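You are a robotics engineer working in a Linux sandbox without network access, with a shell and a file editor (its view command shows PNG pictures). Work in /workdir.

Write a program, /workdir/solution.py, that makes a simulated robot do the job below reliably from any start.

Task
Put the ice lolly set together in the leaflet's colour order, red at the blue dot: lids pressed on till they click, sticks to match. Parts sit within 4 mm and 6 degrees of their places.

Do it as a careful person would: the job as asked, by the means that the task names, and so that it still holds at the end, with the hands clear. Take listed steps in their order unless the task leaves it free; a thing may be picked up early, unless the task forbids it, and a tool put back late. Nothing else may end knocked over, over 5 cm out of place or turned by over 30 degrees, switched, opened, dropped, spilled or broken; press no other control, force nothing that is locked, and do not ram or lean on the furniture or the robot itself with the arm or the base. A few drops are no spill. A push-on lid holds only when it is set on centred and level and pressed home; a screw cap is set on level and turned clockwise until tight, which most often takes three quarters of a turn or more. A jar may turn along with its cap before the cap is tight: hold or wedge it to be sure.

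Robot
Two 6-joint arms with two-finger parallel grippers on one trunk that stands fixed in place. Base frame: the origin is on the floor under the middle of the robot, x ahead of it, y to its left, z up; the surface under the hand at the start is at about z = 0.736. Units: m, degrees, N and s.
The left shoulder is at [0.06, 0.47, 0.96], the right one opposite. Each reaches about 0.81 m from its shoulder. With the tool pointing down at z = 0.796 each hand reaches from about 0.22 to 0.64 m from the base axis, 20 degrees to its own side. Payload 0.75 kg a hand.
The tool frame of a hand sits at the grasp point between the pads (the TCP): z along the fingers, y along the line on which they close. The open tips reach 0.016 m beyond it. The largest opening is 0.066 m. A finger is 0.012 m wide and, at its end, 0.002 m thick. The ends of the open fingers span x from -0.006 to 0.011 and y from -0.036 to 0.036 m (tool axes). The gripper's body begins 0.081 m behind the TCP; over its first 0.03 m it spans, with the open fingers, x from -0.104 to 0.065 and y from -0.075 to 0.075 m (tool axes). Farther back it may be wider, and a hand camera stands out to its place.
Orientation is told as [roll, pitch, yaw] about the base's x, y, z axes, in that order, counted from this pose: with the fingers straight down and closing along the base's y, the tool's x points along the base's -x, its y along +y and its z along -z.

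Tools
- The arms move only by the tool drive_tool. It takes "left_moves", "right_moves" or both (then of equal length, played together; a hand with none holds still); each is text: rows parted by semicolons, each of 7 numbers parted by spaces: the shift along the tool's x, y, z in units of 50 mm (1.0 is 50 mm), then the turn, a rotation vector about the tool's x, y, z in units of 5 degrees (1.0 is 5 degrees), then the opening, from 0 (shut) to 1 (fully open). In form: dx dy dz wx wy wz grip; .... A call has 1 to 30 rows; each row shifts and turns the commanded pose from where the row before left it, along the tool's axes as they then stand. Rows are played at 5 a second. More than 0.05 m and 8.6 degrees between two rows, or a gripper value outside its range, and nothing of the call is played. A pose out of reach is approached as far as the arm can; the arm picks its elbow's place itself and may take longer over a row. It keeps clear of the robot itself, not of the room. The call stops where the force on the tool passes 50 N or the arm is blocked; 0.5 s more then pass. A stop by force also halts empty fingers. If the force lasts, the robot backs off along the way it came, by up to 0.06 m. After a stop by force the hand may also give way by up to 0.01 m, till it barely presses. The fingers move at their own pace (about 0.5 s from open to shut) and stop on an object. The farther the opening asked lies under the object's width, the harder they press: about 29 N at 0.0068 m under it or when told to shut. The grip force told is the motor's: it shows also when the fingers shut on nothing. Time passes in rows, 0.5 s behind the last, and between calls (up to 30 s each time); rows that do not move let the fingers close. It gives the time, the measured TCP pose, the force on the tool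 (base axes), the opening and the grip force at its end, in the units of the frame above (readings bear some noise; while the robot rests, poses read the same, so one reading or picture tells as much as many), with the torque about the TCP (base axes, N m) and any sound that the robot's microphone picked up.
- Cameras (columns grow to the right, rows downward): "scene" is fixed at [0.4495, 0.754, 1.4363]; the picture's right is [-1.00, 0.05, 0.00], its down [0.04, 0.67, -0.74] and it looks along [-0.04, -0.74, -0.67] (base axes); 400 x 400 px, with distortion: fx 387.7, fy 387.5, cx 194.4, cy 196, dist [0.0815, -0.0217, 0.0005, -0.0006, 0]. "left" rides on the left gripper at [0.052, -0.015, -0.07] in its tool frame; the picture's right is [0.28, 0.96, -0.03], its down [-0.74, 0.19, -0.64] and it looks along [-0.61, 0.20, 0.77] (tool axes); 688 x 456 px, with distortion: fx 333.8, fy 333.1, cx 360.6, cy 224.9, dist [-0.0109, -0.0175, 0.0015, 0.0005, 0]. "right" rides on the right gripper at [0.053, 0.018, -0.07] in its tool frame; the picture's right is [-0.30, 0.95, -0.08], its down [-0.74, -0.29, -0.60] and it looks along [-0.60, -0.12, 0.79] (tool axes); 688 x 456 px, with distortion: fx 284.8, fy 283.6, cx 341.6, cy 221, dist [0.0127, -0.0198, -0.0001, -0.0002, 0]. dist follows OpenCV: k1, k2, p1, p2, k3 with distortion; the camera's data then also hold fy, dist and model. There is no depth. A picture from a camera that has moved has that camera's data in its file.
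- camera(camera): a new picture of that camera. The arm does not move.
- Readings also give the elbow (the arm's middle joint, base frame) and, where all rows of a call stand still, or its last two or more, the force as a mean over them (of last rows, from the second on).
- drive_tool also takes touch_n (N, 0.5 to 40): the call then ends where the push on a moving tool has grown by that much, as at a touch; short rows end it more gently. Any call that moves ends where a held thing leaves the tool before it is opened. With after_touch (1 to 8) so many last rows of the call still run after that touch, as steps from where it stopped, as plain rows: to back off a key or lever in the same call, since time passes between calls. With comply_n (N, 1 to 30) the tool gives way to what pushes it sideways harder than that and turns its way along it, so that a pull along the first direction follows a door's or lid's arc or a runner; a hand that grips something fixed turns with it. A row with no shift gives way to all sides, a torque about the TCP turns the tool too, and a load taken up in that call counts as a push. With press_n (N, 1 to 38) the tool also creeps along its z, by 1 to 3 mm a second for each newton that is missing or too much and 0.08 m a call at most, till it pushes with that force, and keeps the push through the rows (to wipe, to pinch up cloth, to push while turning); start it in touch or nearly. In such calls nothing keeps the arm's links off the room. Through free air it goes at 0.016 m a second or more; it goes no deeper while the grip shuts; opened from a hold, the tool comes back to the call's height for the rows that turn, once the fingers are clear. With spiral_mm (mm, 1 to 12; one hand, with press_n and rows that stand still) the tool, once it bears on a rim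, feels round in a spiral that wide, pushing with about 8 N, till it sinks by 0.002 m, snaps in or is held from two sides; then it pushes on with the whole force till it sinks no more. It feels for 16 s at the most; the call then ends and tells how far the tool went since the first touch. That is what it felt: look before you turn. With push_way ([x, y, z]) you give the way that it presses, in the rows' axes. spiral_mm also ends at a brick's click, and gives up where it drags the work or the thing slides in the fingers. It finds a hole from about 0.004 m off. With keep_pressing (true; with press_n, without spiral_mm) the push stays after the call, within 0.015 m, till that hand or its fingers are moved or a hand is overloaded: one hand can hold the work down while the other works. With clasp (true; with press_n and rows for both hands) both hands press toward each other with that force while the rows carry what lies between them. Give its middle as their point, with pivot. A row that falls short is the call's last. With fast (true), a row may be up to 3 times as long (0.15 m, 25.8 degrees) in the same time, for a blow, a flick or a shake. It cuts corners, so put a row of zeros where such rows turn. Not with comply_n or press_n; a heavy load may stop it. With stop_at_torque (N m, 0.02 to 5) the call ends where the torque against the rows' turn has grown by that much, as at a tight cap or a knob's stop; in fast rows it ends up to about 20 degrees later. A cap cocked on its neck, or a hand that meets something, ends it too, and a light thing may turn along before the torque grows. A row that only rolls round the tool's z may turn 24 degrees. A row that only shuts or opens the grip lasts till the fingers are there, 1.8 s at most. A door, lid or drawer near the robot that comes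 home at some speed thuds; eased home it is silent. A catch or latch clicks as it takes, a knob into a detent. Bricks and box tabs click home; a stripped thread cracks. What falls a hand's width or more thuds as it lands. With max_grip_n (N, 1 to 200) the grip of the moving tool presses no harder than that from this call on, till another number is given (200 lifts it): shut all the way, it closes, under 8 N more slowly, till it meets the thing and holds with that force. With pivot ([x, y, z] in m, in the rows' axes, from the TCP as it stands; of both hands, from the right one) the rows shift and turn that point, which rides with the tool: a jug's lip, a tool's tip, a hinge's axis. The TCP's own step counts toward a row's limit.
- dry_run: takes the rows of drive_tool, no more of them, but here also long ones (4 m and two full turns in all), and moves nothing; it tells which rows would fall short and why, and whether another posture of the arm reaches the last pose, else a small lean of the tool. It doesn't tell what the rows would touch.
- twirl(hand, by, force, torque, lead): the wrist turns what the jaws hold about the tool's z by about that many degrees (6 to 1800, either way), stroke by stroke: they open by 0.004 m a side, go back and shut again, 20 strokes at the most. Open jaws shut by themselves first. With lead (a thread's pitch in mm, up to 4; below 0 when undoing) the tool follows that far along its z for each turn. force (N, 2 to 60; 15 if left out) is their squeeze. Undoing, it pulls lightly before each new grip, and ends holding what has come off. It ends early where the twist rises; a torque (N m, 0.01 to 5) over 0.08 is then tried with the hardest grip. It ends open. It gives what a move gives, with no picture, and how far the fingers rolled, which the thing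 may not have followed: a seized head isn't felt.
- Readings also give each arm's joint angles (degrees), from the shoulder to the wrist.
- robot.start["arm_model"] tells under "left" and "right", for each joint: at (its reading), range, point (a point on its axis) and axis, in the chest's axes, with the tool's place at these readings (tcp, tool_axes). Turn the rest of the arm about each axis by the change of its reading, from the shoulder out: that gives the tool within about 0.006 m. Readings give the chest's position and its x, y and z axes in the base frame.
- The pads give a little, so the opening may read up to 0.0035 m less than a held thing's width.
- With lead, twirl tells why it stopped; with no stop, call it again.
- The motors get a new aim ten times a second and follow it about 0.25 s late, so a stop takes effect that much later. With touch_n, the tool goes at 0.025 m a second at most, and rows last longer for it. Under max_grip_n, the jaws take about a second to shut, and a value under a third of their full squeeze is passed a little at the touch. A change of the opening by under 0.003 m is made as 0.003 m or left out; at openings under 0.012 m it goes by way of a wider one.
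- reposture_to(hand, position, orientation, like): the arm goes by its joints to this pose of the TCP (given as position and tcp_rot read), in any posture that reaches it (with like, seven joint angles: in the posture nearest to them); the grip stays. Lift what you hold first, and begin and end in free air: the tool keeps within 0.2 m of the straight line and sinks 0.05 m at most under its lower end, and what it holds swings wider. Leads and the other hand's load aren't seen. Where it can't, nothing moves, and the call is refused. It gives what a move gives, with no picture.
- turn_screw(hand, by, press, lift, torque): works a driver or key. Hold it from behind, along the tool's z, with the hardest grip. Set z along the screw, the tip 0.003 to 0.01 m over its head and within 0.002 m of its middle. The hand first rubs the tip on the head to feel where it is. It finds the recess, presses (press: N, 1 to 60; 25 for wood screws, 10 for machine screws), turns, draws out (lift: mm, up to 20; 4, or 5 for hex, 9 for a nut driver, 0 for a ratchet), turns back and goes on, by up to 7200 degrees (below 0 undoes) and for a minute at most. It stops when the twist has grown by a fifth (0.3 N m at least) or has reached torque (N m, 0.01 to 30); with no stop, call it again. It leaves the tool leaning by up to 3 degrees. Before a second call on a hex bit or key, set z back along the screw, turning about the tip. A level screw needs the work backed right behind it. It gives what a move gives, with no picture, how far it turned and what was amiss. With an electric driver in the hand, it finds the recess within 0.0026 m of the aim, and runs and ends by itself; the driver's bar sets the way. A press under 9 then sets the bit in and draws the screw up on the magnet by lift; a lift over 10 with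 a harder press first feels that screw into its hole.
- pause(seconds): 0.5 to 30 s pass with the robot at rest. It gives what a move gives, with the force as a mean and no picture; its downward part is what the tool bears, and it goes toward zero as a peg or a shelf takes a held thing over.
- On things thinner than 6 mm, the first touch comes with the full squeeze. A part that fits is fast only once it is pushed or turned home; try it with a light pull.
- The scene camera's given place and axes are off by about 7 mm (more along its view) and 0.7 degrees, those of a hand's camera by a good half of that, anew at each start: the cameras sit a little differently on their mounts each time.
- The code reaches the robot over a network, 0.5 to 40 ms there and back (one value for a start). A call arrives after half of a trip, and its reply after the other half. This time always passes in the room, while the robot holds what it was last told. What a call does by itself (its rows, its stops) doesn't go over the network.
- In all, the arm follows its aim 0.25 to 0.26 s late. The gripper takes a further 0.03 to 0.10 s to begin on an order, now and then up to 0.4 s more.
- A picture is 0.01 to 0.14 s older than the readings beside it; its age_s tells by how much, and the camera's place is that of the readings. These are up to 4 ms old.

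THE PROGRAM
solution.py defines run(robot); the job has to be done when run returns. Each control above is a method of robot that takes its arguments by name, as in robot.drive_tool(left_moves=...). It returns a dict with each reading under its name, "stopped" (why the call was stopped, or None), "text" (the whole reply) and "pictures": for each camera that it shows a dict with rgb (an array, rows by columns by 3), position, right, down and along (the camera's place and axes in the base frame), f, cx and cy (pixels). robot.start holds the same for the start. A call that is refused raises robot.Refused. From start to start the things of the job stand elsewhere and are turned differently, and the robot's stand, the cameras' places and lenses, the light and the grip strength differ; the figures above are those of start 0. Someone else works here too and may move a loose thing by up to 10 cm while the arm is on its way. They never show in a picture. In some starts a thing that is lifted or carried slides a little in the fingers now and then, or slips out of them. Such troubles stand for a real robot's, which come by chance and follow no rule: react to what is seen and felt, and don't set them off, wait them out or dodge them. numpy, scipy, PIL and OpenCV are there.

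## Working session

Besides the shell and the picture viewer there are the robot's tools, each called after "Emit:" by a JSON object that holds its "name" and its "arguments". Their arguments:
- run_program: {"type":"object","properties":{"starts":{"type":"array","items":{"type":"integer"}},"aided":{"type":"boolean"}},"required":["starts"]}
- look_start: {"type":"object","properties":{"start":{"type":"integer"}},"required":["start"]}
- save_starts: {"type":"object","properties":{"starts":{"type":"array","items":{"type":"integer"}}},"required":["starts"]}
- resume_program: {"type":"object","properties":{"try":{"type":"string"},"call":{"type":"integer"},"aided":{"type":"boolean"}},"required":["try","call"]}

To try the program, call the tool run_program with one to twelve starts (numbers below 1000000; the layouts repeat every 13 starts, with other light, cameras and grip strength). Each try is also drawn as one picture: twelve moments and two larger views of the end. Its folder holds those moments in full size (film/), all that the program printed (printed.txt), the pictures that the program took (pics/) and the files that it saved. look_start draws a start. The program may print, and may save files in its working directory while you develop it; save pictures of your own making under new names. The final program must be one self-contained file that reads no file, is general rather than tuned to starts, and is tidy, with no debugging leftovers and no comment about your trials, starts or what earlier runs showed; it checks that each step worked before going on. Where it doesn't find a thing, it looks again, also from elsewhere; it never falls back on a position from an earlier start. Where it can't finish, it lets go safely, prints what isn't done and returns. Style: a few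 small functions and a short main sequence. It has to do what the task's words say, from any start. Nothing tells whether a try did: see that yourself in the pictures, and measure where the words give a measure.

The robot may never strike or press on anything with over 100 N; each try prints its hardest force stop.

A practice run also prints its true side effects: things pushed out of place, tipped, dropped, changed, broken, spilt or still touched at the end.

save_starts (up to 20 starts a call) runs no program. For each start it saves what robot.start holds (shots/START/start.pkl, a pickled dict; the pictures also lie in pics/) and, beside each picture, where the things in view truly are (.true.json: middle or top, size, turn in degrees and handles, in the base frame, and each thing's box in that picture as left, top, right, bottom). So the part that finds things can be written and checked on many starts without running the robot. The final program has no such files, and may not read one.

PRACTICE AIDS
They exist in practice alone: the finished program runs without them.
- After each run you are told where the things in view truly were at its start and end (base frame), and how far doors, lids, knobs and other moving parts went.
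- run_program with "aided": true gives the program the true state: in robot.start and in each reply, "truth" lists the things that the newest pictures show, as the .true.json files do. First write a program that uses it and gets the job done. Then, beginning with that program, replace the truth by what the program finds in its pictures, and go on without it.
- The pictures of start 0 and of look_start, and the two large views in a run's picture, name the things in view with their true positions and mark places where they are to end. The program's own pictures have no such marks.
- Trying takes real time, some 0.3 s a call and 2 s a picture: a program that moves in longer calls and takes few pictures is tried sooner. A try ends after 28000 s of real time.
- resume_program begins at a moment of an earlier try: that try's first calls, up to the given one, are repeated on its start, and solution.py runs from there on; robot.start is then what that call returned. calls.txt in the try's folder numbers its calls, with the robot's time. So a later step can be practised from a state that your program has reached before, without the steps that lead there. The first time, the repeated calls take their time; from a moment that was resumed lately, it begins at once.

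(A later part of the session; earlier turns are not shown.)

```bash
cd /workdir && sed -n 1,600p solution.py
```

```text
"""Assemble the ice lolly set: moulds into the stand, lids onto the moulds, sticks through the lids.

The hand cameras fit edge models to the things. One Kalman filter holds the things' poses and the
errors of both arms. Grasps, views and paths are searched against these models.
"""
import contextlib
import functools
import itertools
import math
import re
from collections import namedtuple

import cv2
import numpy as np
from numpy.linalg import inv, norm
from scipy.ndimage import binary_fill_holes, map_coordinates
from scipy.spatial.transform import Rotation

MM, DEG = 1e-3, math.pi / 180
RNG = np.random.default_rng(0)


# ---------------------------------------------------------------- poses

def twist(v):
    """Pose from a shift and a rotation vector."""
    pose = np.eye(4)
    pose[:3, :3], pose[:3, 3] = cv2.Rodrigues(np.array(v[3:], float))[0], v[:3]
    return pose


def untwist(pose):
    return np.r_[pose[:3, 3], Rotation.from_matrix(pose[:3, :3]).as_rotvec()]


def shift(x=0, y=0, z=0):
    return np.array([[1, 0, 0, x], [0, 1, 0, y], [0, 0, 1, z], [0, 0, 0, 1.0]])


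def turn(x=0, y=0, z=0):
    return twist((0, 0, 0, x, y, z))


def carry(pose, points):
    return points @ pose[:3, :3].T + pose[:3, 3]


def rigid(pose):
    """The pose without the scale that the set's frames carry."""
    return pose / np.r_[norm(pose[:3, :3], axis=0), 1]


def unscaled(pose):
    """A scaled pose in a camera's frame as the rigid one that gives the same picture."""
    return np.vstack([pose[:3] / norm(pose[:3, 0]), pose[3]])


def spread(*values):
    """Standard deviations of a pose: three in mm, then three in degrees."""
    return np.array(values) * np.repeat([MM, DEG], 3)


# ---------------------------------------------------------------- shapes

def ring(length, width, z, radius=0, at=(0, 0)):
    """Corners of a level rectangle, from mm to m."""
    corners = []
    for quarter, signs in enumerate([(1, 1), (-1, 1), (-1, -1), (1, -1)]):
        centre = np.add(at, np.multiply(signs, (length / 2 - radius, width / 2 - radius)))
        for angle in (np.linspace(0, 90, 4 if radius else 1) + 90 * quarter) * DEG:
            corners.append([*(centre + radius * np.array([math.cos(angle), math.sin(angle)])), z])
    return np.array(corners) * MM


def block(length, width, bottom, top, radius=0, at=(0, 0)):
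    return ring(length, width, bottom, radius, at), ring(length, width, top, radius, at)


class Shape:
    """Convex solids, each spanned by two rings, less convex holes; sampled along its edges."""

    def __init__(self, solids, holes=(), step=2.0):
        pieces = [*solids, *holes]
        faces = 2 + max(len(low) for low, _ in pieces)
        planes, lines = [], []
        for low, high in pieces:
            cap = np.cross(low[1] - low[0], low[2] - low[1])
            normals = np.vstack([np.cross(np.roll(low, -1, 0) - low, high - low), cap, cap])
            points = np.vstack([low, low[0], high[0]])
            outward = np.sign(((points - (low + high).mean(0) / 2) * normals).sum(1))
            normals *= (outward / norm(normals, axis=1))[:, None]
            planes.append(np.resize(np.c_[normals, (normals * points).sum(1)], (faces, 4)))
            lines += [*zip(low, np.roll(low, -1, 0)), *zip(high, np.roll(high, -1, 0)), *zip(low, high)]
        self.normals, self.offsets = np.array(planes)[..., :3], np.array(planes)[..., 3]
        self.solids, self.corners = len(solids), np.vstack([np.vstack(solid) for solid in solids])
        self.low, self.high = self.corners.min(0), self.corners.max(0)
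        self.centre, self.radius = (self.low + self.high) / 2, norm(self.high - self.low) / 2
        starts, ends = np.swapaxes(lines, 0, 1)
        lengths = norm(ends - starts, axis=1)
        counts = np.round(lengths / (step * MM)).astype(int)
        self.edge = np.repeat(np.arange(len(lines)), counts)
        along = np.concatenate([(np.arange(count) + 0.5) / max(count, 1) for count in counts])
        self.points = starts[self.edge] + (ends - starts)[self.edge] * along[:, None]
        self.tangents = ((ends - starts) / lengths[:, None])[self.edge]

    def cast(self, pose, rays):
        """Depth and surface normal at which rays from the origin first meet the shape at pose."""
        back = inv(pose)
        slope = self.normals @ (back[:3, :3] @ rays.T) + 1e-12
        reach = (self.offsets - self.normals @ back[:3, 3])[..., None] / slope
        ahead, behind = np.where(slope < 0, reach, -np.inf), np.where(slope > 0, reach, np.inf)
        enter, leave = ahead.max(1), behind.min(1)
        solid = np.arange(len(enter))[:, None] < self.solids
        depth = np.where(solid, enter, leave)
        inside = (depth[:, None] + 1e-7 > enter) & (depth[:, None] + 1e-7 < leave)
        real = inside[:, :self.solids].any(1) & ~inside[:, self.solids:].any(1) & (enter < leave) & (depth > 0)
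        piece, ray = np.where(real, depth, np.inf).argmin(0), np.arange(len(rays))
        face = np.where(solid, ahead.argmax(1), behind.argmin(1))[piece, ray]
        normals = self.normals[piece, face] * np.where(solid[piece], 1, -1)
        return np.where(real[piece, ray], depth[piece, ray], np.inf), normals @ rigid(pose)[:3, :3].T

    def distance(self, points, limit):
        """How near the points come to the solids, up to limit."""
        points = points[((points > self.low - limit) & (points < self.high + limit)).all(1)]
        heights = self.normals[:self.solids] @ points.T - self.offsets[:self.solids, :, None]
        return heights.max(1).min(initial=limit)


def clearance(bodies, obstacles, limit):
    """Smallest gap, up to limit, between two lists of (shape, pose)."""
    for (shape, pose), (other, other_pose) in itertools.product(bodies, obstacles):
        between = inv(pose) @ other_pose
        if norm(carry(between, other.centre) - shape.centre) < shape.radius + 1.1 * other.radius + limit:
            limit = shape.distance(carry(between, other.points), limit)
            limit = other.distance(carry(inv(between), shape.points), limit)
    return limit


def stick_face(y):
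    half = [(10.9, 66), (11.65, 97), (10.7, 102.8), (8.15, 105.7), (4.1, 107.6)]
    return np.array([(x, y, z) for x, z in half + [(-x, z) for x, z in half[::-1]]]) * MM


@functools.lru_cache
def hand_shape(opening, camera_y):
    """Fingers, rail, bracket, camera and wrist in the tool frame; the arguments are in whole mm."""
    sections = [(13, 2.5, 16), (50, 24, -41), (62, 28, -66), (56, 40, -82)]
    solids = [block(52, 148, -106, -81, at=(4, 0)), block(86, 48, -140, -85, at=(-63, 0)),
              block(44, 30, -104, -75, at=(42, camera_y)), block(60, 72, -230, -104)]
    for side in (1, -1):
        rings = [ring(wide, thick, z, at=(2, side * (opening + thick) / 2)) for wide, thick, z in sections]
        solids += zip(rings[1:], rings)
    return Shape(solids, step=6)


WINDOWS = [(k - 1.5) * 69.95 for k in range(4)]
SLOTS = [(k - 1.5) * 50 for k in range(4)]
SHAPES = {
    'stand': Shape([block(292, 80, 3.9, 4), block(291.6, 50.1, 44.6, 50.1)]
                   + [block(6, 50.1, 4, 44.6, at=(x, 0)) for x in (-142.8, 142.8)],
                   [block(45.2, 25.2, 44.5, 50.101, at=(x, 0)) for x in WINDOWS], step=4),
    'holder': Shape([block(200, 60, 1, 8), block(200, 28, 8, 38)], step=4),
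    'mould': Shape([(ring(42, 22, 0, 3), ring(46, 26, 85, 3.8))], [(ring(36, 16, 3), ring(40, 20, 85.001))]),
    'lid': Shape([block(54, 34, 6, 17), block(38.5, 18.6, 0, 6.1)],
                 [block(48.2, 28, 10.1, 17.001), block(12.7, 4.45, -0.001, 10.101)], step=1.5),
    'stick': Shape([block(11.8, 3.2, 0, 66.1), (stick_face(-3.75), stick_face(3.75))], step=1.5),
}
FOREARM = Shape([block(70, 70, -30, 300)], step=20)
TRUNK = Shape([block(380, 1100, 0, 885)], step=40)
TABLE = Shape([block(3000, 3000, -300, 0)], step=3000)
FAR_SIDE = Shape([(ring(400, 1000, 0), ring(200, 1000, 300, at=(100, 0)))], step=20)


# ---------------------------------------------------------------- pictures

CHANNELS = {'red': (1, -0.5, -0.5), 'yellow': (0.5, 0.5, -1), 'green': (-0.5, 1, -0.5), 'blue': (-0.7, -0.3, 1),
            'wood': (0.9, 0.1, -1)}
HUES = {'red': (0, 18, 0.45), 'yellow': (50, 13, 0.38), 'green': (122, 35, 0.34), 'blue': (215, 25, 0.5),
        'wood': (27, 16, 0.3)}
COLOURS = ('red', 'yellow', 'green', 'blue')
Edges = namedtuple('Edges', 'pixels normals motion lines sizes sort worth')
CREASE, RIM, FAINT = range(3)
Fit = namedtuple('Fit', 'move information quality count')


def camera_pose(picture):
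    pose = shift(*picture['position'])
    pose[:3, :3] = Rotation.from_matrix(np.array([picture['right'], picture['down'], picture['along']]).T).as_matrix()
    return pose


def sample(image, pixels):
    pixels = pixels.astype(np.float32)
    return cv2.remap(image, pixels[..., 0], pixels[..., 1], cv2.INTER_LINEAR, borderMode=cv2.BORDER_REPLICATE)


class View:
    """A white-balanced picture with its lens, the camera's pose and how both arms stood."""

    def __init__(self, picture, arm):
        self.arm, self.pose, self.read = arm, arm.camera(), arm.read
        self.hand, self.other_arm = arm.hand(), arm.other.bodies(load=False)
        self.focal = np.array([picture['f'], picture.get('fy', picture['f'])])
        self.middle = np.array([picture['cx'], picture['cy']])
        self.lens = picture.get('dist', np.zeros(5))
        rgb = np.ascontiguousarray(picture['rgb'], np.uint8)
        patches = cv2.resize(rgb, None, fx=0.2, fy=0.2, interpolation=cv2.INTER_AREA).reshape(-1, 3)
        grey = patches[(patches.min(1) > 0.6 * patches.max(1)) & (patches.min(1) > 20) & (patches.max(1) < 250)]
        self.rgb = cv2.transform(rgb, np.diag(grey.mean() / grey.mean(0))) if len(grey) else rgb
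        self.size = np.array(rgb.shape[1::-1])
        self.masks = {}

    def project(self, points):
        """Pixels of points in the camera's frame, and which of them lie in the picture."""
        x, y = np.moveaxis(points[..., :2] / np.maximum(points[..., 2:], 1e-3), -1, 0)
        (k1, k2, p1, p2, k3), r = self.lens, np.minimum(x * x + y * y, 3)
        gain = 1 + r * (k1 + r * (k2 + r * k3))
        bent = np.stack([x * gain + 2 * p1 * x * y + p2 * (r + 2 * x * x),
                         y * gain + 2 * p2 * x * y + p1 * (r + 2 * y * y)], -1)
        pixels = bent * self.focal + self.middle
        return pixels, (points[..., 2] > 0.02) & (pixels > 4).all(-1) & (pixels < self.size - 5).all(-1)

    def open_sky(self):
        """One where the camera's own hand is not in the way, else zero."""
        pixels = np.moveaxis(np.mgrid[4:self.size[1]:8, 4:self.size[0]:8][::-1], 0, -1)
        rays = np.c_[(pixels.reshape(-1, 2) - self.middle) / self.focal, np.ones(pixels[..., 0].size)]
        free = np.isinf(self.hand.cast(inv(self.arm.mount()), rays)[0]).reshape(pixels.shape[:2])
        return cv2.resize(np.uint8(free), tuple(self.size))

    def locate(self, points, pose=None):
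        """The pixels of a grid of points of the room, and how well each is in sight, from 0 to 1."""
        rays = carry(inv(self.pose if pose is None else pose), points)
        pixels, inside = self.project(rays)
        return pixels, inside * np.minimum(1, 0.38 / norm(rays, axis=2)) ** 3 * sample(self.open_sky, pixels)

    def sight(self, points, pose=None):
        return self.locate(points[None], pose)[1][0]

    def votes(self, colour, points):
        """How much speaks for the colour at a grid of points of the room, and how much could."""
        pixels, sight = self.locate(points)
        return np.array([self.tint(colour, pixels) * sight, sight])

    def channels(self, colour):
        """An image with one channel for a thing's creases and one that is bright within its outline."""
        if colour == 'white':
            return np.float32(cv2.merge([functools.reduce(cv2.min, cv2.split(self.rgb))] * 2))
        return cv2.transform(np.float32(self.rgb), np.float32([(0.5, 0.5, 0.5), CHANNELS[colour]]))

    def tint(self, colour, pixels):
        """How far the pixels have the colour, from 0 to 1. White counts as far as it outshines what is round it."""
        if colour not in self.masks:
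            soft = cv2.GaussianBlur(np.float32(self.rgb), (0, 0), 0.7)
            hue, saturation, value = cv2.split(cv2.cvtColor(soft, cv2.COLOR_RGB2HSV))
            if colour == 'white':
                mask = (saturation < 0.3) * np.clip(value / (cv2.blur(value, (81, 81)) + 5) - 0.6, 0, 1)
            else:
                middle, width, full = HUES[colour]
                strength = np.minimum(2 * saturation / full - 1, saturation * value / 10 - 0.6)
                mask = (abs((hue - middle + 180) % 360 - 180) < width) * np.clip(strength, 0, 1)
            self.masks[colour] = np.uint8(255 * mask)
        return sample(self.masks[colour], pixels) / 255


def first_hit(bodies, rays):
    """Depth at which each ray from the origin meets any of the bodies."""
    depth = np.full(len(rays), np.inf)
    for shape, pose in bodies:
        near = norm(np.cross(rays, carry(pose, shape.centre)), axis=1) < 1.1 * shape.radius * norm(rays, axis=1)
        if near.any():
            depth[near] = np.minimum(depth[near], shape.cast(pose, rays[near])[0])
    return depth


def outline(view, part, pose, alike, others):
    """The edges that a part at pose (camera frame) must show; normals point to the darker side."""
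    shape = part.shape
    points = carry(pose, shape.points)
    across, far = np.cross(points, shape.tangents @ rigid(pose)[:3, :3].T), norm(points, axis=1)
    index = np.flatnonzero(view.project(points)[1] & (norm(across, axis=1) > 0.25 * far))
    points, across, slack = points[index], across[index], 1.5 * MM / far[index]
    across *= (far[index] / norm(across, axis=1) / view.focal[0])[:, None]
    (one, one_normal), (two, two_normal) = (shape.cast(pose, points + k * across) for k in (0.05, -0.05))
    rim = np.isinf(one) != np.isinf(two)
    light = [np.where(np.isinf(depth), -9, normal @ view.pose[2, :3] - 0.1 * (depth > other + slack))
             for depth, normal, other in ((one, one_normal, two), (two, two_normal, one))]
    across *= np.where(light[0] > light[1], -1, 1)[:, None]
    turning = ((one_normal - two_normal) * across).sum(1) * (light[1] - light[0])
    ridge = ((one_normal * two_normal).sum(1) < 0.5) & (turning > 0)
    cliff = (one > two + 2 * slack) | (two > one + 2 * slack)
    broad = np.isfinite(shape.cast(pose, points - 1.2 * across)[0] + shape.cast(pose, points + 1.2 * across)[0])
    top = np.maximum(*light) > 0.5
    keep = rim | ((ridge | cliff) & top & broad & (abs(np.minimum(one, two) - 1) < slack) & (part.kind != 'stick'))
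    shaded = carry(view.pose, points)[:, 2] < part.scene.pose()[2, 3] + 0.025
    worth = np.select([top & cliff, rim & ~shaded], [1, 0.45], 0.25) if part.kind == 'mould' else np.where(rim, 1, 0.4)
    index, points, across, rim, worth, slack = (values[keep] for values in (index, points, across, rim, worth, slack))
< truncated lines 298-307 >
...els, normals, motion, shape.edge[index], sizes, sort, np.where(sort == FAINT, 0.25, worth))


def contrasts(image, edges, reach):
    """Contrast across each edge sample, every half pixel within reach, relative to a clear edge."""
    offsets = np.arange(-reach - 1.5, reach + 1.6, 0.5)
    lines = edges.pixels[:, None] + offsets[:, None] * edges.normals[:, None]
    along = (edges.normals[:, ::-1] * (1, -1))[:, None]
    profile = sum(sample(image, lines + k * along) for k in (-1.2, 0, 1.2)) / 3
    falls = cv2.filter2D(profile, -1, np.float32([[1, 2, 2, 0, -2, -2, -1]]) / 5)[:, 3:-3]
    fall = np.choose(edges.sort[:, None], [falls[..., 0], falls[..., 1], 0.7 * norm(falls, axis=2)])
    return fall / max(7.0, 0.2 * np.percentile(fall.max(1), 80))


def edge_distances(image, bins):
    """For each of so many directions: how far every pixel lies from an edge that darkens that way."""
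    soft = cv2.GaussianBlur(image, (0, 0), 0.7)
    dx, dy = cv2.Sobel(soft, -1, 1, 0), cv2.Sobel(soft, -1, 0, 1)
    floor = max(22.0, 0.2 * np.percentile(np.hypot(dx, dy), 99))
    rows, columns = np.nonzero(cv2.Canny(np.int16(dx), np.int16(dy), 0.8 * floor, floor, L2gradient=True))
    angles, maps = np.arctan2(-dy[rows, columns], -dx[rows, columns]), np.ones((bins, *image.shape), np.uint8)
    for k, blank in enumerate(maps):
        blank[rows, columns] = np.cos(angles - 2 * math.pi * k / bins) < 0.88
    return np.array([cv2.distanceTransform(blank, cv2.DIST_L2, 3) for blank in maps]).clip(0, 100)


def coarse_move(image, edges, move, covariance):
    """The move within the covariance that lays most samples on edges, by a narrowing random search."""
    some, root = RNG.permutation(np.flatnonzero(edges.sort != FAINT))[:100], np.linalg.cholesky(covariance)
    motion, pixels = edges.motion[some] @ root, edges.pixels[some]
    reach = min(3 * norm(motion, axis=2).max() + 5, 100)
    low, high = np.int32(np.maximum(pixels.min(0) - reach, 0)), np.int32(pixels.max(0) + reach)
    maps = np.vstack([edge_distances(channel, 12) for channel in cv2.split(image[low[1]:high[1], low[0]:high[0]])])
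    bins = np.rint(np.arctan2(*edges.normals[some].T[::-1]) * 6 / math.pi).astype(int) % 12 + 12 * edges.sort[some]
    pixels = pixels - low - edges.motion[some] @ move
    mean, cloud, weights = np.linalg.solve(root, move), np.eye(6), edges.worth[some]
    for count in (2000, 1000) + (500,) * 8:
        scatter = np.linalg.cholesky(cloud)
        blur = max(1, 0.3 * norm(motion @ scatter, axis=(1, 2)).mean())
        trials = np.vstack([mean, mean + RNG.standard_normal((count, 6)) @ scatter.T])
        at = np.rint(pixels + np.tensordot(trials, motion, (1, 2))).astype(int).clip(0, np.array(maps.shape[:0:-1]) - 1)
        hits = 1 / (1 + (maps[bins, at[..., 1], at[..., 0]] / blur) ** 2) @ weights / weights.sum()
        best = trials[np.argsort(0.003 * (trials ** 2).sum(1) - hits)[:25]]
        mean, cloud = best[0], np.cov(best.T) + 0.05 * cloud
        if blur == 1:
            break
    return root @ mean


def fine_fit(image, edges, move, covariance, reach):
    """Robust least squares on the nearest edges. Blur may fatten the thing; each line has a small error of its own."""
    fall = contrasts(image, edges, reach + 1)
    offsets = np.arange(-reach - 0.5, reach + 0.6, 0.5)
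    peak = (fall[:, 1:-1] >= fall[:, :-2]) & (fall[:, 1:-1] > fall[:, 2:])
    score = peak * np.sqrt(np.maximum(fall[:, 1:-1], 0)) * np.exp(-(offsets / reach) ** 2)
    rows, at = np.arange(len(fall)), score.argmax(1)
    before, top, after = (fall[rows, at + k] for k in range(3))
    found = offsets[at] + 0.25 * (before - after) / np.minimum(before - 2 * top + after, -1e-6)
    trust = peak[rows, at] * np.clip(1.5 * top - 0.5, 0, 1)
    noise = 0.3 ** 2 + np.bincount(edges.lines)[edges.lines] * (0.15 ** 2 + (0.07 * MM * edges.sizes) ** 2)
    slopes = np.c_[np.einsum('ij,ijk->ik', edges.normals, edges.motion), np.ones(len(rows))]
    wanted = found + slopes[:, :6] @ move
    prior = np.pad(inv(covariance), (0, 1)) + np.diag([0] * 6 + [0.4 ** -2])
    move, tolerance = np.r_[move, 0], 0.7 + 0.15 * MM * edges.sizes
    for width in (reach, reach / 2, 1, 1, 1):
        weights = trust / noise / (1 + ((wanted - slopes @ move) / (width * tolerance)) ** 2) ** 2
        information = slopes.T @ (slopes * weights[:, None]) + prior
        move = np.linalg.solve(information, slopes.T @ (weights * wanted))
    quality = np.average(trust * (abs(wanted - slopes @ move) < 1.2 * tolerance), weights=edges.worth)
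    return Fit(move[:6], inv(inv(information)[:6, :6]), quality, len(rows))


def match(view, part, pose, covariance, bodies):
    """Fit the part's edges near pose (camera frame). None where too little of it is in view."""
    image, fit, move = view.channels(part.colour), None, np.zeros(6)
    for reach in (0, 3, 2):
        edges = outline(view, part, pose @ twist(move), *bodies)
        if edges.worth[edges.sort != FAINT].sum() < 22:
            return None
        if reach:
            fit = fine_fit(image, edges, move, covariance, reach)
        move = fit.move if reach else coarse_move(image, edges, move, covariance)
    tint = view.tint(part.colour, (edges.pixels - edges.normals)[None]).mean()
    return fit._replace(quality=fit.quality * min(1, 3 * tint))


# ---------------------------------------------------------------- arms

UPPER_ARM, FOREARM_LENGTH, HAND_LENGTH, FULL_OPENING = (0.05955, 0, 0.3), 0.3, 0.1997, 0.066
LOWEST = np.array([-100, -70, 27, -168, 14, -168]) * DEG
HIGHEST = np.array([100, 67.5, 150, 168, 118, 168]) * DEG
MARGIN = np.array([5, 2.2, 6, 4, 6, 4]) * DEG
PARKED = np.array([0, -5, 90, 0, 90, 0]) * DEG
FRICTION = np.array([0.08, 0.8, 0.45, 0.12, 0.25, 0.2]) * DEG
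STIFFNESS = np.array([120, 265, 265, 35, 140, 35])
PLAY = np.array([0.12, 0.15, 0.15, 0.15, 0.25, 0.15]) * DEG
TOUCH = 18


class Trouble(Exception):
    """A step did not work."""


class Belief:
    """A Kalman filter over small errors. Each owner reads its own slot of x."""

    def __init__(self):
        self.x, self.covariance = np.zeros(0), np.zeros((0, 0))

    def add(self, deviations):
        grow = (0, len(deviations))
        slot = slice(len(self.x), len(self.x) + grow[1])
        self.x, self.covariance = np.pad(self.x, grow), np.pad(self.covariance, grow)
        self.loosen(slot, deviations)
        return slot

    def state(self):
        return self.x.copy(), self.covariance.copy()

    def restore(self, state):
        self.x, self.covariance = (array.copy() for array in state)

    def loosen(self, slot, deviations):
        self.covariance[slot, slot] += np.diag(np.square(deviations))

    def forget(self, slot, deviations, keep=0.0):
        self.x[slot] *= keep
        self.covariance[slot] *= keep
        self.covariance[:, slot] *= keep
        self.loosen(slot, np.multiply(deviations, math.sqrt(1 - keep ** 2)))

    def slopes(self, function, slots):
        """How the pose that the function gives changes with each error in the slots."""
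        back, slopes = inv(function()), np.zeros((6, len(self.x)))
        for k in {k for slot in slots for k in range(slot.start, slot.stop)}:
            self.x[k] += 1e-6
            change = back @ function()
            self.x[k] -= 1e-6
            slopes[:, k] = np.r_[change[:3, 3], change[2, 1], change[0, 2], change[1, 0]] / 1e-6
        return slopes

    def update(self, slopes, covariance, fit):
        gain = self.covariance @ slopes.T @ inv(covariance)
        self.x += gain @ fit.move
        self.covariance -= gain @ (covariance - inv(fit.information)) @ gain.T
        self.covariance = (self.covariance + self.covariance.T) / 2


class Arm:
    """One arm. Joint angles are true ones, except `read` (from the motors) and `aim` (sent to them)."""

    def __init__(self, scene, side):
        self.scene, self.side, self.belief, self.other = scene, side, scene.belief, None
        self.shoulder = np.array([0.06, 0.47 if side == 'left' else -0.47, 0.96])
        self.offsets = self.belief.add(np.array([1.2, 0.7, 0.7, 2.5, 1.2, 3]) * DEG)
        self.play = self.belief.add(PLAY)
        self.mount_error = self.belief.add(spread(2.5, 2.5, 2.5, 0.45, 0.45, 0.45))
        self.slots = [self.offsets, self.play, self.mount_error, scene.slot]
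        self.reply, self.first_picture = scene.robot.start, scene.robot.start['pictures'][side]
        self.nominal_mount = inv(self.reading()) @ camera_pose(self.first_picture)
        self.aim = self.read = self.solve(self.reading(), np.inf)
        self.opening, self.sag = FULL_OPENING, np.zeros(6)

    def elbow(self, q):
        return shift(*self.shoulder) @ turn(z=q[0]) @ turn(y=q[1]) @ shift(*UPPER_ARM) @ turn(y=q[2])

    def tool(self, q=None):
        q = self.joints() if q is None else q
        wrist = turn(z=q[3]) @ turn(y=q[4]) @ turn(z=q[5])
        return self.elbow(q) @ shift(z=FOREARM_LENGTH) @ wrist @ shift(z=HAND_LENGTH)

    def solve(self, pose, slack=0.0):
        """Joint angles for a tool pose; None if they pass the limits by more than so many margins."""
        x, y, z = pose[:3, 3] - HAND_LENGTH * pose[:3, 2] - self.shoulder
        upper, span = math.hypot(*UPPER_ARM), math.hypot(x, y, z)
        if slack < np.inf and not 0.1 < span < upper + FOREARM_LENGTH:
            return None
        near, far = (math.acos(min(1, (a * a + span * span - b * b) / (2 * a * span)))
                     for a, b in ((upper, FOREARM_LENGTH), (FOREARM_LENGTH, upper)))
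        waist, pitch = math.atan2(y, x), math.atan2(math.hypot(x, y), z)
        shoulder = pitch - near - math.atan2(UPPER_ARM[0], UPPER_ARM[2])
        wrist = turn(y=-pitch - far) @ turn(z=-waist) @ pose
        q = np.array([waist, shoulder, pitch + far - shoulder, math.atan2(wrist[1, 2], wrist[0, 2]),
                      math.atan2(math.hypot(*wrist[2, :2]), wrist[2, 2]), math.atan2(wrist[2, 1], -wrist[2, 0])])
        read = q - self.belief.x[self.offsets]
        return q if (np.maximum(LOWEST - read, read - HIGHEST) < slack * MARGIN).all() else None

    def reach(self, pose):
        if (q := self.solve(pose, 1)) is None:
            raise Trouble(f'the {self.side} arm cannot reach there')
        return q

    def slopes(self, point):
        """How a point of the tool frame moves with each joint."""
        q = self.joints()
        return np.array([carry(self.tool(q + step) - self.tool(q), point) for step in np.eye(6) * 1e-6]).T / 1e-6

    def get(self, name):
        return self.reply[f'{self.side}_{name}']

    def reading(self):
        roll, pitch, yaw = np.array(self.get('tcp_rot')) * DEG
        return shift(*self.get('position')) @ turn(z=yaw) @ turn(y=pitch) @ turn(x=roll) @ turn(y=math.pi)

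    def note(self, read):
        """Take new readings. The play in the joints changes as they move."""
        travel = abs(read - self.read).max()
        self.belief.forget(self.play, PLAY, math.exp(-travel / (20 * DEG) - min(travel / (3 * DEG), 0.05)))
        self.read = read

    @contextlib.contextmanager
    def as_at(self, read):
        """Think of the arm as it stood when an earlier picture was taken."""
        now = self.read
        self.note(read)
        yield
        self.note(now)

    def joints(self):
        return self.read + self.belief.x[self.offsets] + self.belief.x[self.play]

    def mount(self):
        return self.nominal_mount @ twist(self.belief.x[self.mount_error])

    def camera(self):
        return self.tool() @ self.mount()

    def pose(self):
        """The frame of what the hand holds."""
        return self.tool() @ self.scene.scaling()

    def hand(self, opening=None):
        return hand_shape(round((opening or self.get('width')) / MM), round(self.nominal_mount[1, 3] / MM))

    def load(self):
        return next((part for part in self.scene.parts if part.parent is self), None)

    def bodies(self, q=None, opening=None, load=True):
        q = self.joints() if q is None else q
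        tool, part = self.tool(q), load and self.load()
        held = [(part.shape, tool @ self.scene.scaling() @ part.local())] if part else []
        return [(self.hand(opening), tool), (FOREARM, self.elbow(q))] + held

    def send(self, aims):
        """Play one row for each aim. Tells whether that went without a stop or a click."""
        for first in range(0, len(aims), 30):
            poses = [self.tool(q) for q in [self.aim, *aims[first:first + 30]]]
            steps = [untwist(inv(a) @ b) / spread(50, 50, 50, 5, 5, 5) for a, b in zip(poses, poses[1:])]
            rows = ';'.join(' '.join(f'{v:.5f}' for v in (*step, self.opening / FULL_OPENING)) for step in steps)
            reply = self.scene.robot.drive_tool(**{f'{self.side}_moves': rows})
            for arm in (self, self.other):
                arm.reply = reply
                arm.note(arm.solve(arm.reading(), np.inf))
            self.aim = aims[first:first + 30][-1].copy()
            if reply['stopped'] or 'out of reach' in reply['text'] or abs(self.aim - self.read).max() > 12 * DEG:
                self.aim = self.read
            if re.search('heard:.*(snap|click)', reply['text']):
                self.scene.clicks += 1
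                return False
            if self.aim is self.read:
                return False
        return True

    def follow(self, path, learn=True):
        """Go through joint angles, each moving joint aimed ahead by its friction and its sag."""
        bias, start = self.joints() - self.read, self.read
        at, aim, aims = start, self.aim, []
        for q in path:
            moving = abs(q - bias - at) > 0.1 * FRICTION + 0.01 * DEG
            aim = np.where(moving, q - bias + self.sag + np.sign(q - bias - at) * FRICTION, aim)
            at = np.where(moving, q - bias, at)
            aims += self.between(aims[-1] if aims else self.aim, aim, 0.04)
        done = self.send(aims)
        if done and learn and norm(self.get('force')) < TOUCH:
            self.sag = np.clip(self.sag + 0.5 * (at != start) * (at - self.read), -3 * DEG, 3 * DEG)
        return done

    def relax(self, lean=0):
        """Aim each joint at where it stands, so that friction holds it; with lean, just short of moving that way."""
        self.send(self.between(self.aim, self.read + self.sag + np.multiply(lean, FRICTION), 0.04))

    def between(self, start, end, step=0.028):
        """Joint angles from start (left out) to end, at most a step apart at the tool."""
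        poses = [self.tool(q) for q in np.linspace(start, end, 5)]
        moves = np.array([untwist(inv(a) @ b) for a, b in zip(poses, poses[1:])])
        length = 4 * max(norm(moves[:, :3], axis=1).max(), 0.3 * norm(moves[:, 3:], axis=1).max())
        return list(np.linspace(start, end, 2 + int(length / step))[1:])

    def grip(self, opening):
        self.opening = min(opening, FULL_OPENING)
        self.send([self.aim] * 3)


# ---------------------------------------------------------------- the scene
```

```bash
cd /workdir && awk 'length>120 {print NR": "length": "$0}' solution.py; sed -n 600,1100p solution.py
```

```text
1092: 121:     steps = np.array([turn(z=yaw * DEG)[:2, 0] * gap * MM for yaw in range(-120, -59) for gap in np.arange(26, 33, 0.5)])
# ---------------------------------------------------------------- the scene

PICTURE_ERROR = spread(0.03, 0.03, 0.03, 0.02, 0.02, 0.02)
DIMLY_SEEN, SEEN, PLAINLY_SEEN = 0.48, 0.6, 0.68
CREPT, NUDGED, SLIPPED = spread(0.2, 0.2, 0.2, 0.2, 0.2, 0.2), spread(5, 5, 4, 6, 6, 6), spread(5, 0.5, 5, 2, 7, 2)


class Part:
    """A thing whose pose is parent @ joint @ error @ offset. Without a parent its place is unknown."""

    def __init__(self, scene, kind, colour):
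        self.scene, self.kind, self.colour, self.shape, self.belief = scene, kind, colour, SHAPES[kind], scene.belief
        self.slot = self.belief.add(np.zeros(6))
        self.parent, self.joint, self.offset, self.play = None, np.eye(4), np.eye(4), np.zeros(6)
        self.goal, self.last_seen, self.traces, self.tries, self.clicked, self.done = None, None, [], 0, False, False

    def __str__(self):
        return f'{self.colour} {self.kind}'

    def attach(self, parent, joint, offset, play):
        self.parent, self.joint, self.offset, self.play = parent, joint, offset, play
        self.belief.forget(self.slot, play)

    def doubt(self, nudged):
        """Allow for a creep or a nudge since the last look. A seated part stays within its play."""
        if isinstance(self.parent, Part):
            self.belief.forget(self.slot, self.play, 0 if nudged else 0.98)
        elif nudged and isinstance(self.parent, Arm):
            self.belief.loosen(self.slot, SLIPPED)
        elif nudged:
            self.belief.loosen(self.slot, np.minimum(NUDGED, 4 * self.play))
        else:
            self.belief.loosen(self.slot, np.minimum(CREPT, 0.2 * self.play))

    def lose(self):
        """Give up the part's place. Till it is found again, the arms keep clear of where it stood with all in it."""
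        self.traces = [part.body() for part in self.scene.parts if self in part.chain() and self.root() is self.scene]
        self.last_seen, self.parent, self.done = self.pose(), None, False

    def local(self):
        return self.joint @ twist(self.belief.x[self.slot]) @ self.offset

    def pose(self):
        return self.parent.pose() @ self.local()

    def body(self):
        return self.shape, self.pose()

    def centre(self):
        return carry(self.pose(), self.shape.centre)

    @property
    def slots(self):
        return [self.slot] + self.parent.slots

    def chain(self):
        """The parts that this one sits in, from the lowest up, and itself."""
        return (self.parent.chain() if isinstance(self.parent, Part) else []) + [self]

    def root(self):
        return self.chain()[0].parent

    def lid(self):
        return next((lid for lid in self.scene.lids.values() if lid.parent is self), None)


class Scene:
    """The table, as the parent of all that stands on it, with the things and the arms."""

    def __init__(self, robot):
        self.robot, self.belief = robot, Belief()
        self.slot = self.belief.add([0.05, 0.01])
        self.slots = [self.slot]
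        self.arms = left, right = Arm(self, 'left'), Arm(self, 'right')
        left.other, right.other = right, left
        self.stand, self.holder = Part(self, 'stand', 'white'), Part(self, 'holder', 'wood')
        self.moulds = [Part(self, 'mould', 'white') for _ in WINDOWS]
        self.lids, self.sticks = ({colour: Part(self, kind, colour) for colour in COLOURS} for kind in ('lid', 'stick'))
        self.parts = [self.stand, self.holder, *self.moulds, *self.lids.values(), *self.sticks.values()]
        # Till the leaflet is found, the arms keep out of the whole far side of the table.
        self.leaflet = FAR_SIDE, shift(0.81, 0, 0.74)
        self.order, self.unseen, self.clicks = [], [], 0

    def scale(self):
        return math.exp(self.belief.x[self.slot][0])

    def scaling(self):
        return np.diag([self.scale()] * 3 + [1])

    def pose(self):
        return shift(z=0.738 + self.belief.x[self.slot][1]) @ self.scaling()

    def placed(self):
        return [part for part in self.parts if part.root()]

    def obstacles(self, ignored=None):
        """All that the arms must keep clear of, apart from each other; the table comes first."""
        parts = [part for part in self.parts if ignored not in part.chain()]
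        things = [part.body() for part in parts if part.root() is self]
        traces = [body for part in parts if not part.parent for body in part.traces]
        return [(TABLE, self.pose()), (TRUNK, np.eye(4)), self.leaflet] + self.unseen + things + traces

    def snap(self, arm):
        return View(self.robot.camera(camera=arm.side)['pictures'][arm.side], arm)

    def around(self, view, part):
        """The bodies near a part in a view's frame: those of its own colour, and the others."""
        back = inv(view.pose)
        alike, others = [], [(view.hand, inv(view.arm.mount()))]
        others += [(shape, back @ pose) for shape, pose in view.other_arm]
        for other in self.placed():
            if other is not part:
                (alike if other.colour == part.colour else others).append((other.shape, back @ other.pose()))
        (alike if part.colour == 'white' else others).append((self.leaflet[0], back @ self.leaflet[1]))
        return alike, others

    def measure(self, view, part, least=SEEN):
        """Fit a part in a view and learn from a good fit. Returns the share of its edges found; nan if out of sight."""
        with view.arm.as_at(view.read):
            view.pose = view.arm.camera()
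            slots = part.slots + view.arm.slots
            slopes = self.belief.slopes(lambda: unscaled(inv(view.arm.camera()) @ part.pose()), slots)
            covariance = slopes @ self.belief.covariance @ slopes.T + np.diag(PICTURE_ERROR ** 2)
            fit = match(view, part, inv(view.pose) @ part.pose(), covariance, self.around(view, part))
            if fit is None:
                return np.nan
            quality = fit.quality * (fit.move @ np.linalg.solve(covariance, fit.move) < 40)
            if quality >= least:
                self.belief.update(slopes, covariance, fit)
                view.pose = view.arm.camera()
            return quality

    def track(self, views, part):
        """Follow a part in new views, in which it has either stayed or been nudged.

        Returns the greatest share of its edges that a view shows; nan if it is out of sight.
        """
        before, shares, states = self.belief.state(), [], []
        for nudged, bonus in ((False, 0.07), (True, 0)):
            self.belief.restore(before)
            part.doubt(nudged)
            shares.append([self.measure(view, part, SEEN - bonus) + bonus for view in views])
            states.append(self.belief.state())
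        greatest = np.fmax.reduce(shares, 1, initial=np.nan)
        best = np.argmax(np.nan_to_num(shares, nan=0.5).sum(1) * (greatest >= SEEN))
        self.belief.restore(states[best])
        return greatest[best]

    def look(self, arms, *parts):
        """Take a picture with each arm and follow the parts, what they sit in and their lids."""
        views = [self.snap(arm) for arm in arms]
        seen = {link: self.track(views, link) for part in parts for link in (part.lid() or part).chain()}
        return seen


# ---------------------------------------------------------------- paths and viewpoints

HOVER = 0.0015


def strain(q):
    """How awkward a posture is."""
    near_limits = np.maximum(0, np.maximum(LOWEST - q, q - HIGHEST) / (15 * DEG) + 1)
    return (near_limits ** 2).sum() + 0.1 * (q[3] ** 2 + 0.3 * q[5] ** 2)


def raised(arm, q):
    """A posture and others that lie ever higher over it."""
    lifts = np.array([(-10, 0), (-14, 12), (-25, 0), (-32, 20), (-50, 20), (-60, 40)]) * DEG
    straight = [arm.solve(shift(z=height) @ arm.tool(q)) for height in (0.04, 0.08)]
    swung = [np.clip(q + np.r_[0, lift, 0, 0, 0], np.minimum(q, LOWEST), np.maximum(q, HIGHEST)) for lift in lifts]
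    return [tuple(via) for via in (q, *straight, *swung) if via is not None]


def route(arm, goal, margin=0.03):
    """A free path to the goal, with the hand raised on the way as far as needed; None if there is none."""
    obstacles, start = arm.scene.obstacles() + arm.other.bodies(), arm.joints()
    ends = [(arm.tool(q)[:3, 3], clearance(arm.bodies(q), obstacles, margin)) for q in (start, goal)]

    def clear(q):
        needed = min(margin, *(gap - 0.002 + 5 * margin * norm(arm.tool(q)[:3, 3] - place) for place, gap in ends))
        return clearance(arm.bodies(q), obstacles, margin) >= needed and arm.tool(q)[0, 3] > 0.15

    @functools.lru_cache
    def free(a, b):
        return all(clear(q) for q in arm.between(a, b, margin))

    up, down = raised(arm, start), raised(arm, goal)
    ceiling = [(TABLE, shift(z=0.13) @ arm.scene.pose())] * int(norm((ends[0][0] - ends[1][0])[:2]) > 0.05)
    up_cost, down_cost = ([k + 10 * (clearance(arm.bodies(q), ceiling, 0) < 0) for k, q in enumerate(vias)]
                          for vias in (up, down))
    pairs = sorted(np.ndindex(len(up), len(down)), key=lambda pair: up_cost[pair[0]] + down_cost[pair[1]])
    for middle, (i, j) in itertools.product(([], [tuple(PARKED)]), pairs):
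        stops = [up[0], up[i], *middle, down[j], down[0]]
        legs = [leg for leg in zip(stops, stops[1:]) if leg[0] != leg[1]]
        if all(free(*leg) for leg in sorted(legs, key=lambda leg: norm(np.subtract(*leg)))):
            return [q for leg in legs for q in arm.between(*leg)]
    return None


def travel(arm, goal):
    """Go to the goal through free air; the other arm makes room if it has to and holds nothing."""
    if goal is None:
        raise Trouble(f'the {arm.side} arm cannot reach there')
    if abs(goal - arm.joints()).max() < 2 * DEG:
        return
    path = clearance(arm.bodies(goal), arm.other.bodies(), 0.03) > 0.025 and route(arm, goal)
    if not path and not arm.other.load():
        arm.other.follow(route(arm.other, PARKED) or [])
    if not path and clearance(arm.bodies(goal), arm.other.bodies(), 0.03) > 0.015:
        path = route(arm, goal) or route(arm, goal, 0.018) or route(arm, goal, 0.008)
    if not path:
        raise Trouble(f'the {arm.side} arm has no free way')
    if not arm.follow(path):
        raise Trouble(f'the {arm.side} arm was stopped')


def nudge(arm, step, learn=True):
    """Turn the joints by a little."""
    if len(arm.between(arm.joints(), arm.joints() + step)) > 2 or not arm.follow([arm.joints() + step], learn):
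        raise Trouble(f'the {arm.side} arm is not where it should be')


def glide(arm, pose, step=0.005, learn=True):
    """Move the tool to a pose in a straight line."""
    start = arm.tool()
    move = untwist(inv(start) @ pose)
    shares = np.linspace(0, 1, 2 + int(norm(move[:3]) / step))[1:]
    if not arm.follow([arm.reach(start @ twist(share * move)) for share in shares], learn):
        raise Trouble(f'the {arm.side} arm was stopped')


def back_off(arm):
    """Draw the hand back along its fingers, as far as the arm allows."""
    poses = [arm.tool() @ shift(z=-length) for length in (0.045, 0.037, 0.03, 0.02)]
    glide(arm, next((pose for pose in poses if arm.solve(pose, 1) is not None), poses[-1]), 0.008)


def settle(arm, pose, point, tolerance, leeway=0.0015):
    """Nudge the sticky joints till a point (tool frame) is near where the pose puts it; leeway is for its height."""
    for attempt in range(12):
        q, slopes, error = arm.joints(), arm.slopes(point), carry(pose, point) - carry(arm.tool(), point)
        step, patience = arm.reach(pose) - q, 1 + attempt / 8
        step[3:] *= abs(step[3:]) > 0.8 * DEG * patience
        if not step[3:].any() and norm(error / (tolerance, tolerance, leeway)) < patience:
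            return
        step[:3] = np.linalg.solve(slopes[:, :3], error - slopes[:, 3:] @ step[3:])
        step[:3] *= abs(step[:3]) * norm(slopes[:, :3], axis=0) > tolerance / 2
        nudge(arm, step)


def trim(arm, point, target, tolerance):
    """Sink a point (tool frame) to just over a target, from where the shoulder alone will bring it there.

    Only the light joints steer. Tells whether the point was there already.
    """
    for attempt in range(30):
        slopes, error = arm.slopes(point), target - carry(arm.tool(), point)
        aside = np.eye(3) - np.outer(slopes[:, 1] / slopes[2, 1], (0, 0, 1))
        joints = max(([0, 1, 3], [0, 1, 4]), key=lambda joints: abs(np.linalg.det(slopes[:, joints])))
        step, miss = np.zeros(6), norm(aside @ error)
        if error[2] > -0.2 * MM or (miss < tolerance * (1 + attempt / 20) and error[2] > -2 * HOVER):
            return attempt == 0 or error[2] > -0.2 * MM
        step[joints] = np.linalg.solve(slopes[:, joints], error)
        sink = (step[1] + HOVER / slopes[2, 1]) * 0.6 * (error[2] < -2 * HOVER)
        step *= norm(aside @ slopes, axis=0) * abs(step) > 0.6 * tolerance
        step[1] = max(sink, 0)
        nudge(arm, step)
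    if (target - carry(arm.tool(), point))[2] < -0.008:
        raise Trouble(f'the {arm.side} hand does not come down')
    return False


def viewpoint(arm, points, distance, cost, elevations, avoid):
    """The cheapest posture from which the hand camera sees the points; None if there is none."""
    centre, back, options = points.mean(0), turn(x=-20 * DEG) @ inv(arm.mount()), []
    for azimuth, elevation, far in itertools.product(range(0, 360, 20), elevations, (distance, 1.3 * distance)):
        eye = shift(*centre) @ turn(z=azimuth * DEG) @ turn(y=(90 + elevation) * DEG) @ shift(z=-far)
        for roll in range(0, 360, 30):
            q = arm.solve(eye @ turn(z=roll * DEG) @ back)
            if q is not None and q[4] > 25 * DEG:
                options.append((strain(q) + 2 * far / distance + cost(q, eye), q, eye[:3, 3]))
    obstacles, best, best_cost = arm.scene.obstacles() + avoid, None, np.inf
    for value, q, eye in sorted(options, key=lambda option: option[0]):
        if value > best_cost:
            break
        if clearance(arm.bodies(q, FULL_OPENING), obstacles, 0.03) >= 0.03 and arm.tool(q)[0, 3] > 0.2:
            bodies = [(shape, shift(*-eye) @ pose) for shape, pose in obstacles if shape is not TABLE]
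            value += 8 * (first_hit(bodies, points - eye) < 0.97).mean()
            if value < best_cost:
                best, best_cost = q, value
    return best


def next_view(arm, places, views):
    """A posture, unlike the earlier ones, that shows the places which have been seen least."""
    lens, mount = View(arm.first_picture, arm), arm.mount()
    earlier = np.array([view.read for view in views if view.arm is arm] or [PARKED])
    need = 0.45 ** sum((view.sight(places) for view in views), np.zeros(len(places)))
    nearby = norm(places[:, None] - places, axis=2) < 0.11

    def cost(q, eye):
        novelty = min(2.2, norm((q - earlier) * (2, 1, 1, 1.3, 1, 0.8), axis=1).min())
        return -1.5 * novelty - 8 * lens.sight(places, arm.tool(q) @ mount) @ need / need.sum()

    target = places[np.argmax(nearby @ need * RNG.uniform(0.7, 1, len(places)))]
    return viewpoint(arm, target[None], 0.3, cost, (55, 70, 85), arm.other.bodies(PARKED))


def survey(arm, places, count, earlier):
    """So many new views of these places, taken from above all that may stand there unseen."""
    views, arm.scene.unseen = [], [(TABLE, shift(z=0.87))]
    for _ in range(count):
        with contextlib.suppress(Trouble):
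            travel(arm.other, PARKED)
            travel(arm, next_view(arm, places, earlier + views))
            if arm.opening:
                arm.grip(0)
            views.append(arm.scene.snap(arm))
    arm.scene.unseen = []
    return views


# ---------------------------------------------------------------- finding things

CELL = 0.0025
GRID = np.moveaxis(np.mgrid[0.17:0.85:CELL, -0.56:0.65:CELL], 0, -1)
ON_SIDE, ON_END, UPSIDE_DOWN = turn(x=90 * DEG), turn(y=90 * DEG), turn(x=math.pi)
RESTS = {'stand': [np.eye(4)], 'holder': [np.eye(4)], 'stick': [ON_SIDE, np.eye(4), ON_END],
         'mould': [np.eye(4), ON_SIDE, ON_END, UPSIDE_DOWN], 'lid': [np.eye(4), UPSIDE_DOWN, ON_SIDE, ON_END]}
SEAT_PLAY = {'mould': spread(0.7, 0.7, 1.5, 2, 2, 1.5), 'lid': spread(0.5, 0.5, 2, 2, 2, 1.5),
             'stick': spread(1, 1, 1.5, 2, 2, 4)}


def resting(shape, rotation):
    """The shape so turned, with its middle over the origin and its lowest point on the ground."""
    corners = carry(rotation, shape.corners)
    return shift(*-carry(rotation, shape.centre)[:2], -corners[:, 2].min()) @ rotation


def colour_map(views, colour, height):
    """For each cell of the table: the share of views that show the colour at that height over it."""
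    points = np.dstack([GRID, np.full(GRID.shape[:2], height)])
    ayes, votes = sum(view.votes(colour, points) for view in views)
    return ayes / (votes + 0.5)


def peaks(image, count):
    """The highest local maxima of a map."""
    found = np.argwhere((image > 0.06) & (image >= cv2.dilate(image, np.ones((15, 15)))))
    return sorted(map(tuple, found), key=lambda cell: -image[cell])[:count]


def top_face(scene, shape, rest):
    """The height of a resting shape, and a filter that answers to its top as seen from above."""
    top, span = carry(rest, shape.corners)[:, 2].max(), int(shape.radius / CELL) + 10
    cells = np.moveaxis(np.mgrid[-span:span + 1, -span:span + 1], 0, -1) * CELL
    rays = np.c_[cells.reshape(-1, 2), np.full((2 * span + 1) ** 2, -10)]
    depths = shape.cast(shift(z=-10) @ scene.scaling() @ shift(z=-top) @ rest, rays)[0]
    face = depths.reshape(cells.shape[:2]) < 1.0008
    face = face if shape is SHAPES['mould'] else binary_fill_holes(face)
    near, far = (cv2.dilate(np.uint8(face), np.ones((size, size))) for size in (3, 13))
    around = (far - near) * (1 + 4 * binary_fill_holes(face))
    return top, np.float32(face / face.sum() - around / around.sum())


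def spots(scene, part, rest, views):
    """Places and yaws at which the part's top stands out in its colour, the likeliest first."""
    top, face = top_face(scene, part.shape, rest)
    share = colour_map(views, part.colour, carry(scene.pose(), np.array([0, 0, top - 0.001]))[2])
    taken = np.zeros(share.shape, np.uint8)
    for shape, pose in [scene.leaflet] + [other.body() for other in scene.placed() if other.colour == part.colour]:
        cells = np.int32((carry(pose, shape.corners)[:, :2] - GRID[0, 0]) / CELL)
        cv2.fillConvexPoly(taken, cv2.convexHull(cells[:, ::-1]), 1)
    yaws, middle = np.arange(0, 180, 15), (len(face) // 2,) * 2
    faces = [cv2.warpAffine(face, cv2.getRotationMatrix2D(middle, int(yaw), 1), face.shape) for yaw in yaws]
    scores = np.array([cv2.filter2D(share, -1, turned) for turned in faces])
    best = scores.max(0) * (1 - taken)
    return [(GRID[i, j] / scene.scale(), yaw * DEG)
            for i, j in peaks(best, 6) for yaw in yaws[np.argsort(-scores[:, i, j])[:3]]]


def hunch(scene, part, views):
    """The place that looks most like a part which has not been found."""
    found = spots(scene, part, resting(part.shape, RESTS[part.kind][0]), views)
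    return scene.pose() @ shift(*found[0][0]) if found else None


def guesses(scene, part, views):
    """Ways to attach a part that are worth a trial. Its rarer ways to lie are left to a closer look."""
    if part.goal and part.goal.parent.root() is scene:
        yield *part.goal[:3], 2 * SEAT_PLAY[part.kind]
    if part.kind == 'stick' and scene.holder.parent:
        for y, x in itertools.product((0, -16, 16), SLOTS):
            yield scene.holder, shift(x * MM, y * MM, 8 * MM), np.eye(4), SEAT_PLAY['stick'] * (3 if y else 1)
    doubt = max(5, 0.1 * part.shape.radius / MM)
    if part.traces and part in (scene.stand, scene.holder):
        yield scene, inv(scene.pose()) @ part.last_seen, np.eye(4), spread(doubt, doubt, 0.2, 0.1, 0.1, 7)
    for rotation in RESTS[part.kind][:1 if part.last_seen is None else None]:
        rest, lying = resting(part.shape, rotation), abs(rotation[2, 2]) < 0.5
        tilt = 2 if lying else 0.1
        for (spot, yaw), flip in itertools.product(spots(scene, part, rest, views), (0, math.pi)[:1 + lying]):
            yield scene, shift(*spot), turn(z=yaw + flip) @ rest, spread(doubt, doubt, 0.2 + tilt / 2, tilt, tilt, 7)


def clearest(scene, part, views):
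    """The views that show most of the part, the best first."""
    points, scores = carry(part.pose(), part.shape.points[::len(part.shape.points) // 40]), []
    for view in views:
        rays = carry(inv(view.pose), points)
        sight = ((view.sight(points) > 0.1) & (first_hit(sum(scene.around(view, part), []), rays) > 0.97)).mean()
        scores.append((sight > 0.35) * sight ** 3 * view.focal[0] / norm(rays.mean(0)))
    return [views[k] for k in np.argsort(scores)[::-1] if scores[k]]


def has_room(scene, part):
    """Whether nothing else is known to be where the part is taken to be."""
    twins = [norm(other.centre() - part.centre()) < 0.015 for other in scene.placed() if other.kind == part.kind]
    others = [scene.leaflet] + [other.body() for other in scene.placed() if part not in other.chain()]
    return sum(twins) == 1 and (part.parent is not scene or clearance([part.body()], others, 0) > -0.007)


def agreement(scene, part, views):
    """The share of its edges that the clearest views show of a part where it is attached; zero if they disagree."""
    ayes, noes = [], []
    for view in clearest(scene, part, views)[:5]:
        least = SEEN if ayes else PLAINLY_SEEN
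        share = scene.measure(view, part, least) if len(noes) < 2 else np.nan
        ayes += [share] * int(share >= least)
        noes += [share] * int(share < SEEN)
    return np.mean(ayes + noes) if len(noes) < 2 and len(ayes) >= 2 + len(noes) and has_room(scene, part) else 0


def dot_places(scene, size=3):
    """Circles round the two places on the stand where its dot may be."""
    circles = [ring(size, size, 4.5, size / 2, (130 * end, 31 * end)) for end in (-1, 1)]
    return carry(scene.stand.pose(), np.array(circles))


def orient(scene, views):
    """Turn the stand's frame so that the blue dot lies at its -x end. Tells whether the dot is clear."""
    dot, around = (np.array([view.votes('blue', dot_places(scene, size))[0].mean(1) for view in views])
                   for size in (4, 24))
    seen = np.maximum(dot - 3 * around, 0).sum(0)
    scene.stand.offset = scene.stand.offset @ turn(z=math.pi * seen.argmax())
    return seen.max() > 0.5 + 3 * seen.min()


def find(scene, part, views):
    """Search the views for a part, and attach it in the way that fits them best. Tells whether it was found."""
    before, found, part.parent = scene.belief.state(), None, None
    best = 0.74 if part.colour in COLOURS and part.tries < 5 else 0
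    for guess in guesses(scene, part, views):
        part.attach(*guess)
        if (share := agreement(scene, part, views)) > best + 0.02:
            best, found = share, (guess, scene.belief.state())
        scene.belief.restore(before)
        part.parent = None
        if best > 0.82:
            break
    if found:
        part.attach(*found[0])
        scene.belief.restore(found[1])
        if part.traces and part in (scene.stand, scene.holder) and part.pose()[:, 0] @ part.last_seen[:, 0] < 0:
            part.offset = part.offset @ turn(z=math.pi)
    return bool(found)


def calibrate(scene, views):
    """Find the stand and, from all views of it, the errors of the arms. Tells whether most views agree."""
    doubts = scene.belief.covariance.copy()
    if not find(scene, scene.stand, views):
        return False
    for again in (False, True):
        if again:
            scene.belief.covariance = doubts
            scene.belief.loosen(scene.stand.slot, spread(20, 20, 0.1, 0.1, 0.1, 5))
        votes = [(view.arm, scene.measure(view, scene.stand, 0.7) >= 0.7)
                 for view in clearest(scene, scene.stand, views)]
    for view in views:
        with view.arm.as_at(view.read):
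            view.pose = view.arm.camera()
    return all(votes.count((arm, True)) >= max(3, 2 * votes.count((arm, False))) for arm in scene.arms)


def colour_row(views, height):
    """The plainest row of four evenly spaced colours that begins with red, of like ones the farthest to the right.

    Returns how plain it is, its colours, its middle and its step.
    """
    maps = [cv2.GaussianBlur(colour_map(views, colour, height), (0, 0), 2.2) for colour in COLOURS]
    starts = GRID.reshape(-1, 2)[np.argsort(-maps[0] * (GRID[..., 0] > 0.58), axis=None)[:800]]
    steps = np.array([turn(z=yaw * DEG)[:2, 0] * gap * MM for yaw in range(-120, -59) for gap in np.arange(26, 33, 0.5)])
    cells = [((starts[:, None] + k * steps - GRID[0, 0]) / CELL).T for k in range(4)]
    shares = np.array([[map_coordinates(share, at, order=1) for share in maps] for at in cells])
    orders = [(0, *rest) for rest in itertools.permutations((1, 2, 3))]
    scores = np.array([shares[range(4), order].prod(0) for order in orders]) ** 0.25
    order, step, start = best = np.unravel_index(np.argmax(scores * (1 - starts[:, 1])), scores.shape)
    return scores[best], [COLOURS[k] for k in orders[order]], starts[start] + 1.5 * steps[step], steps[step]
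```

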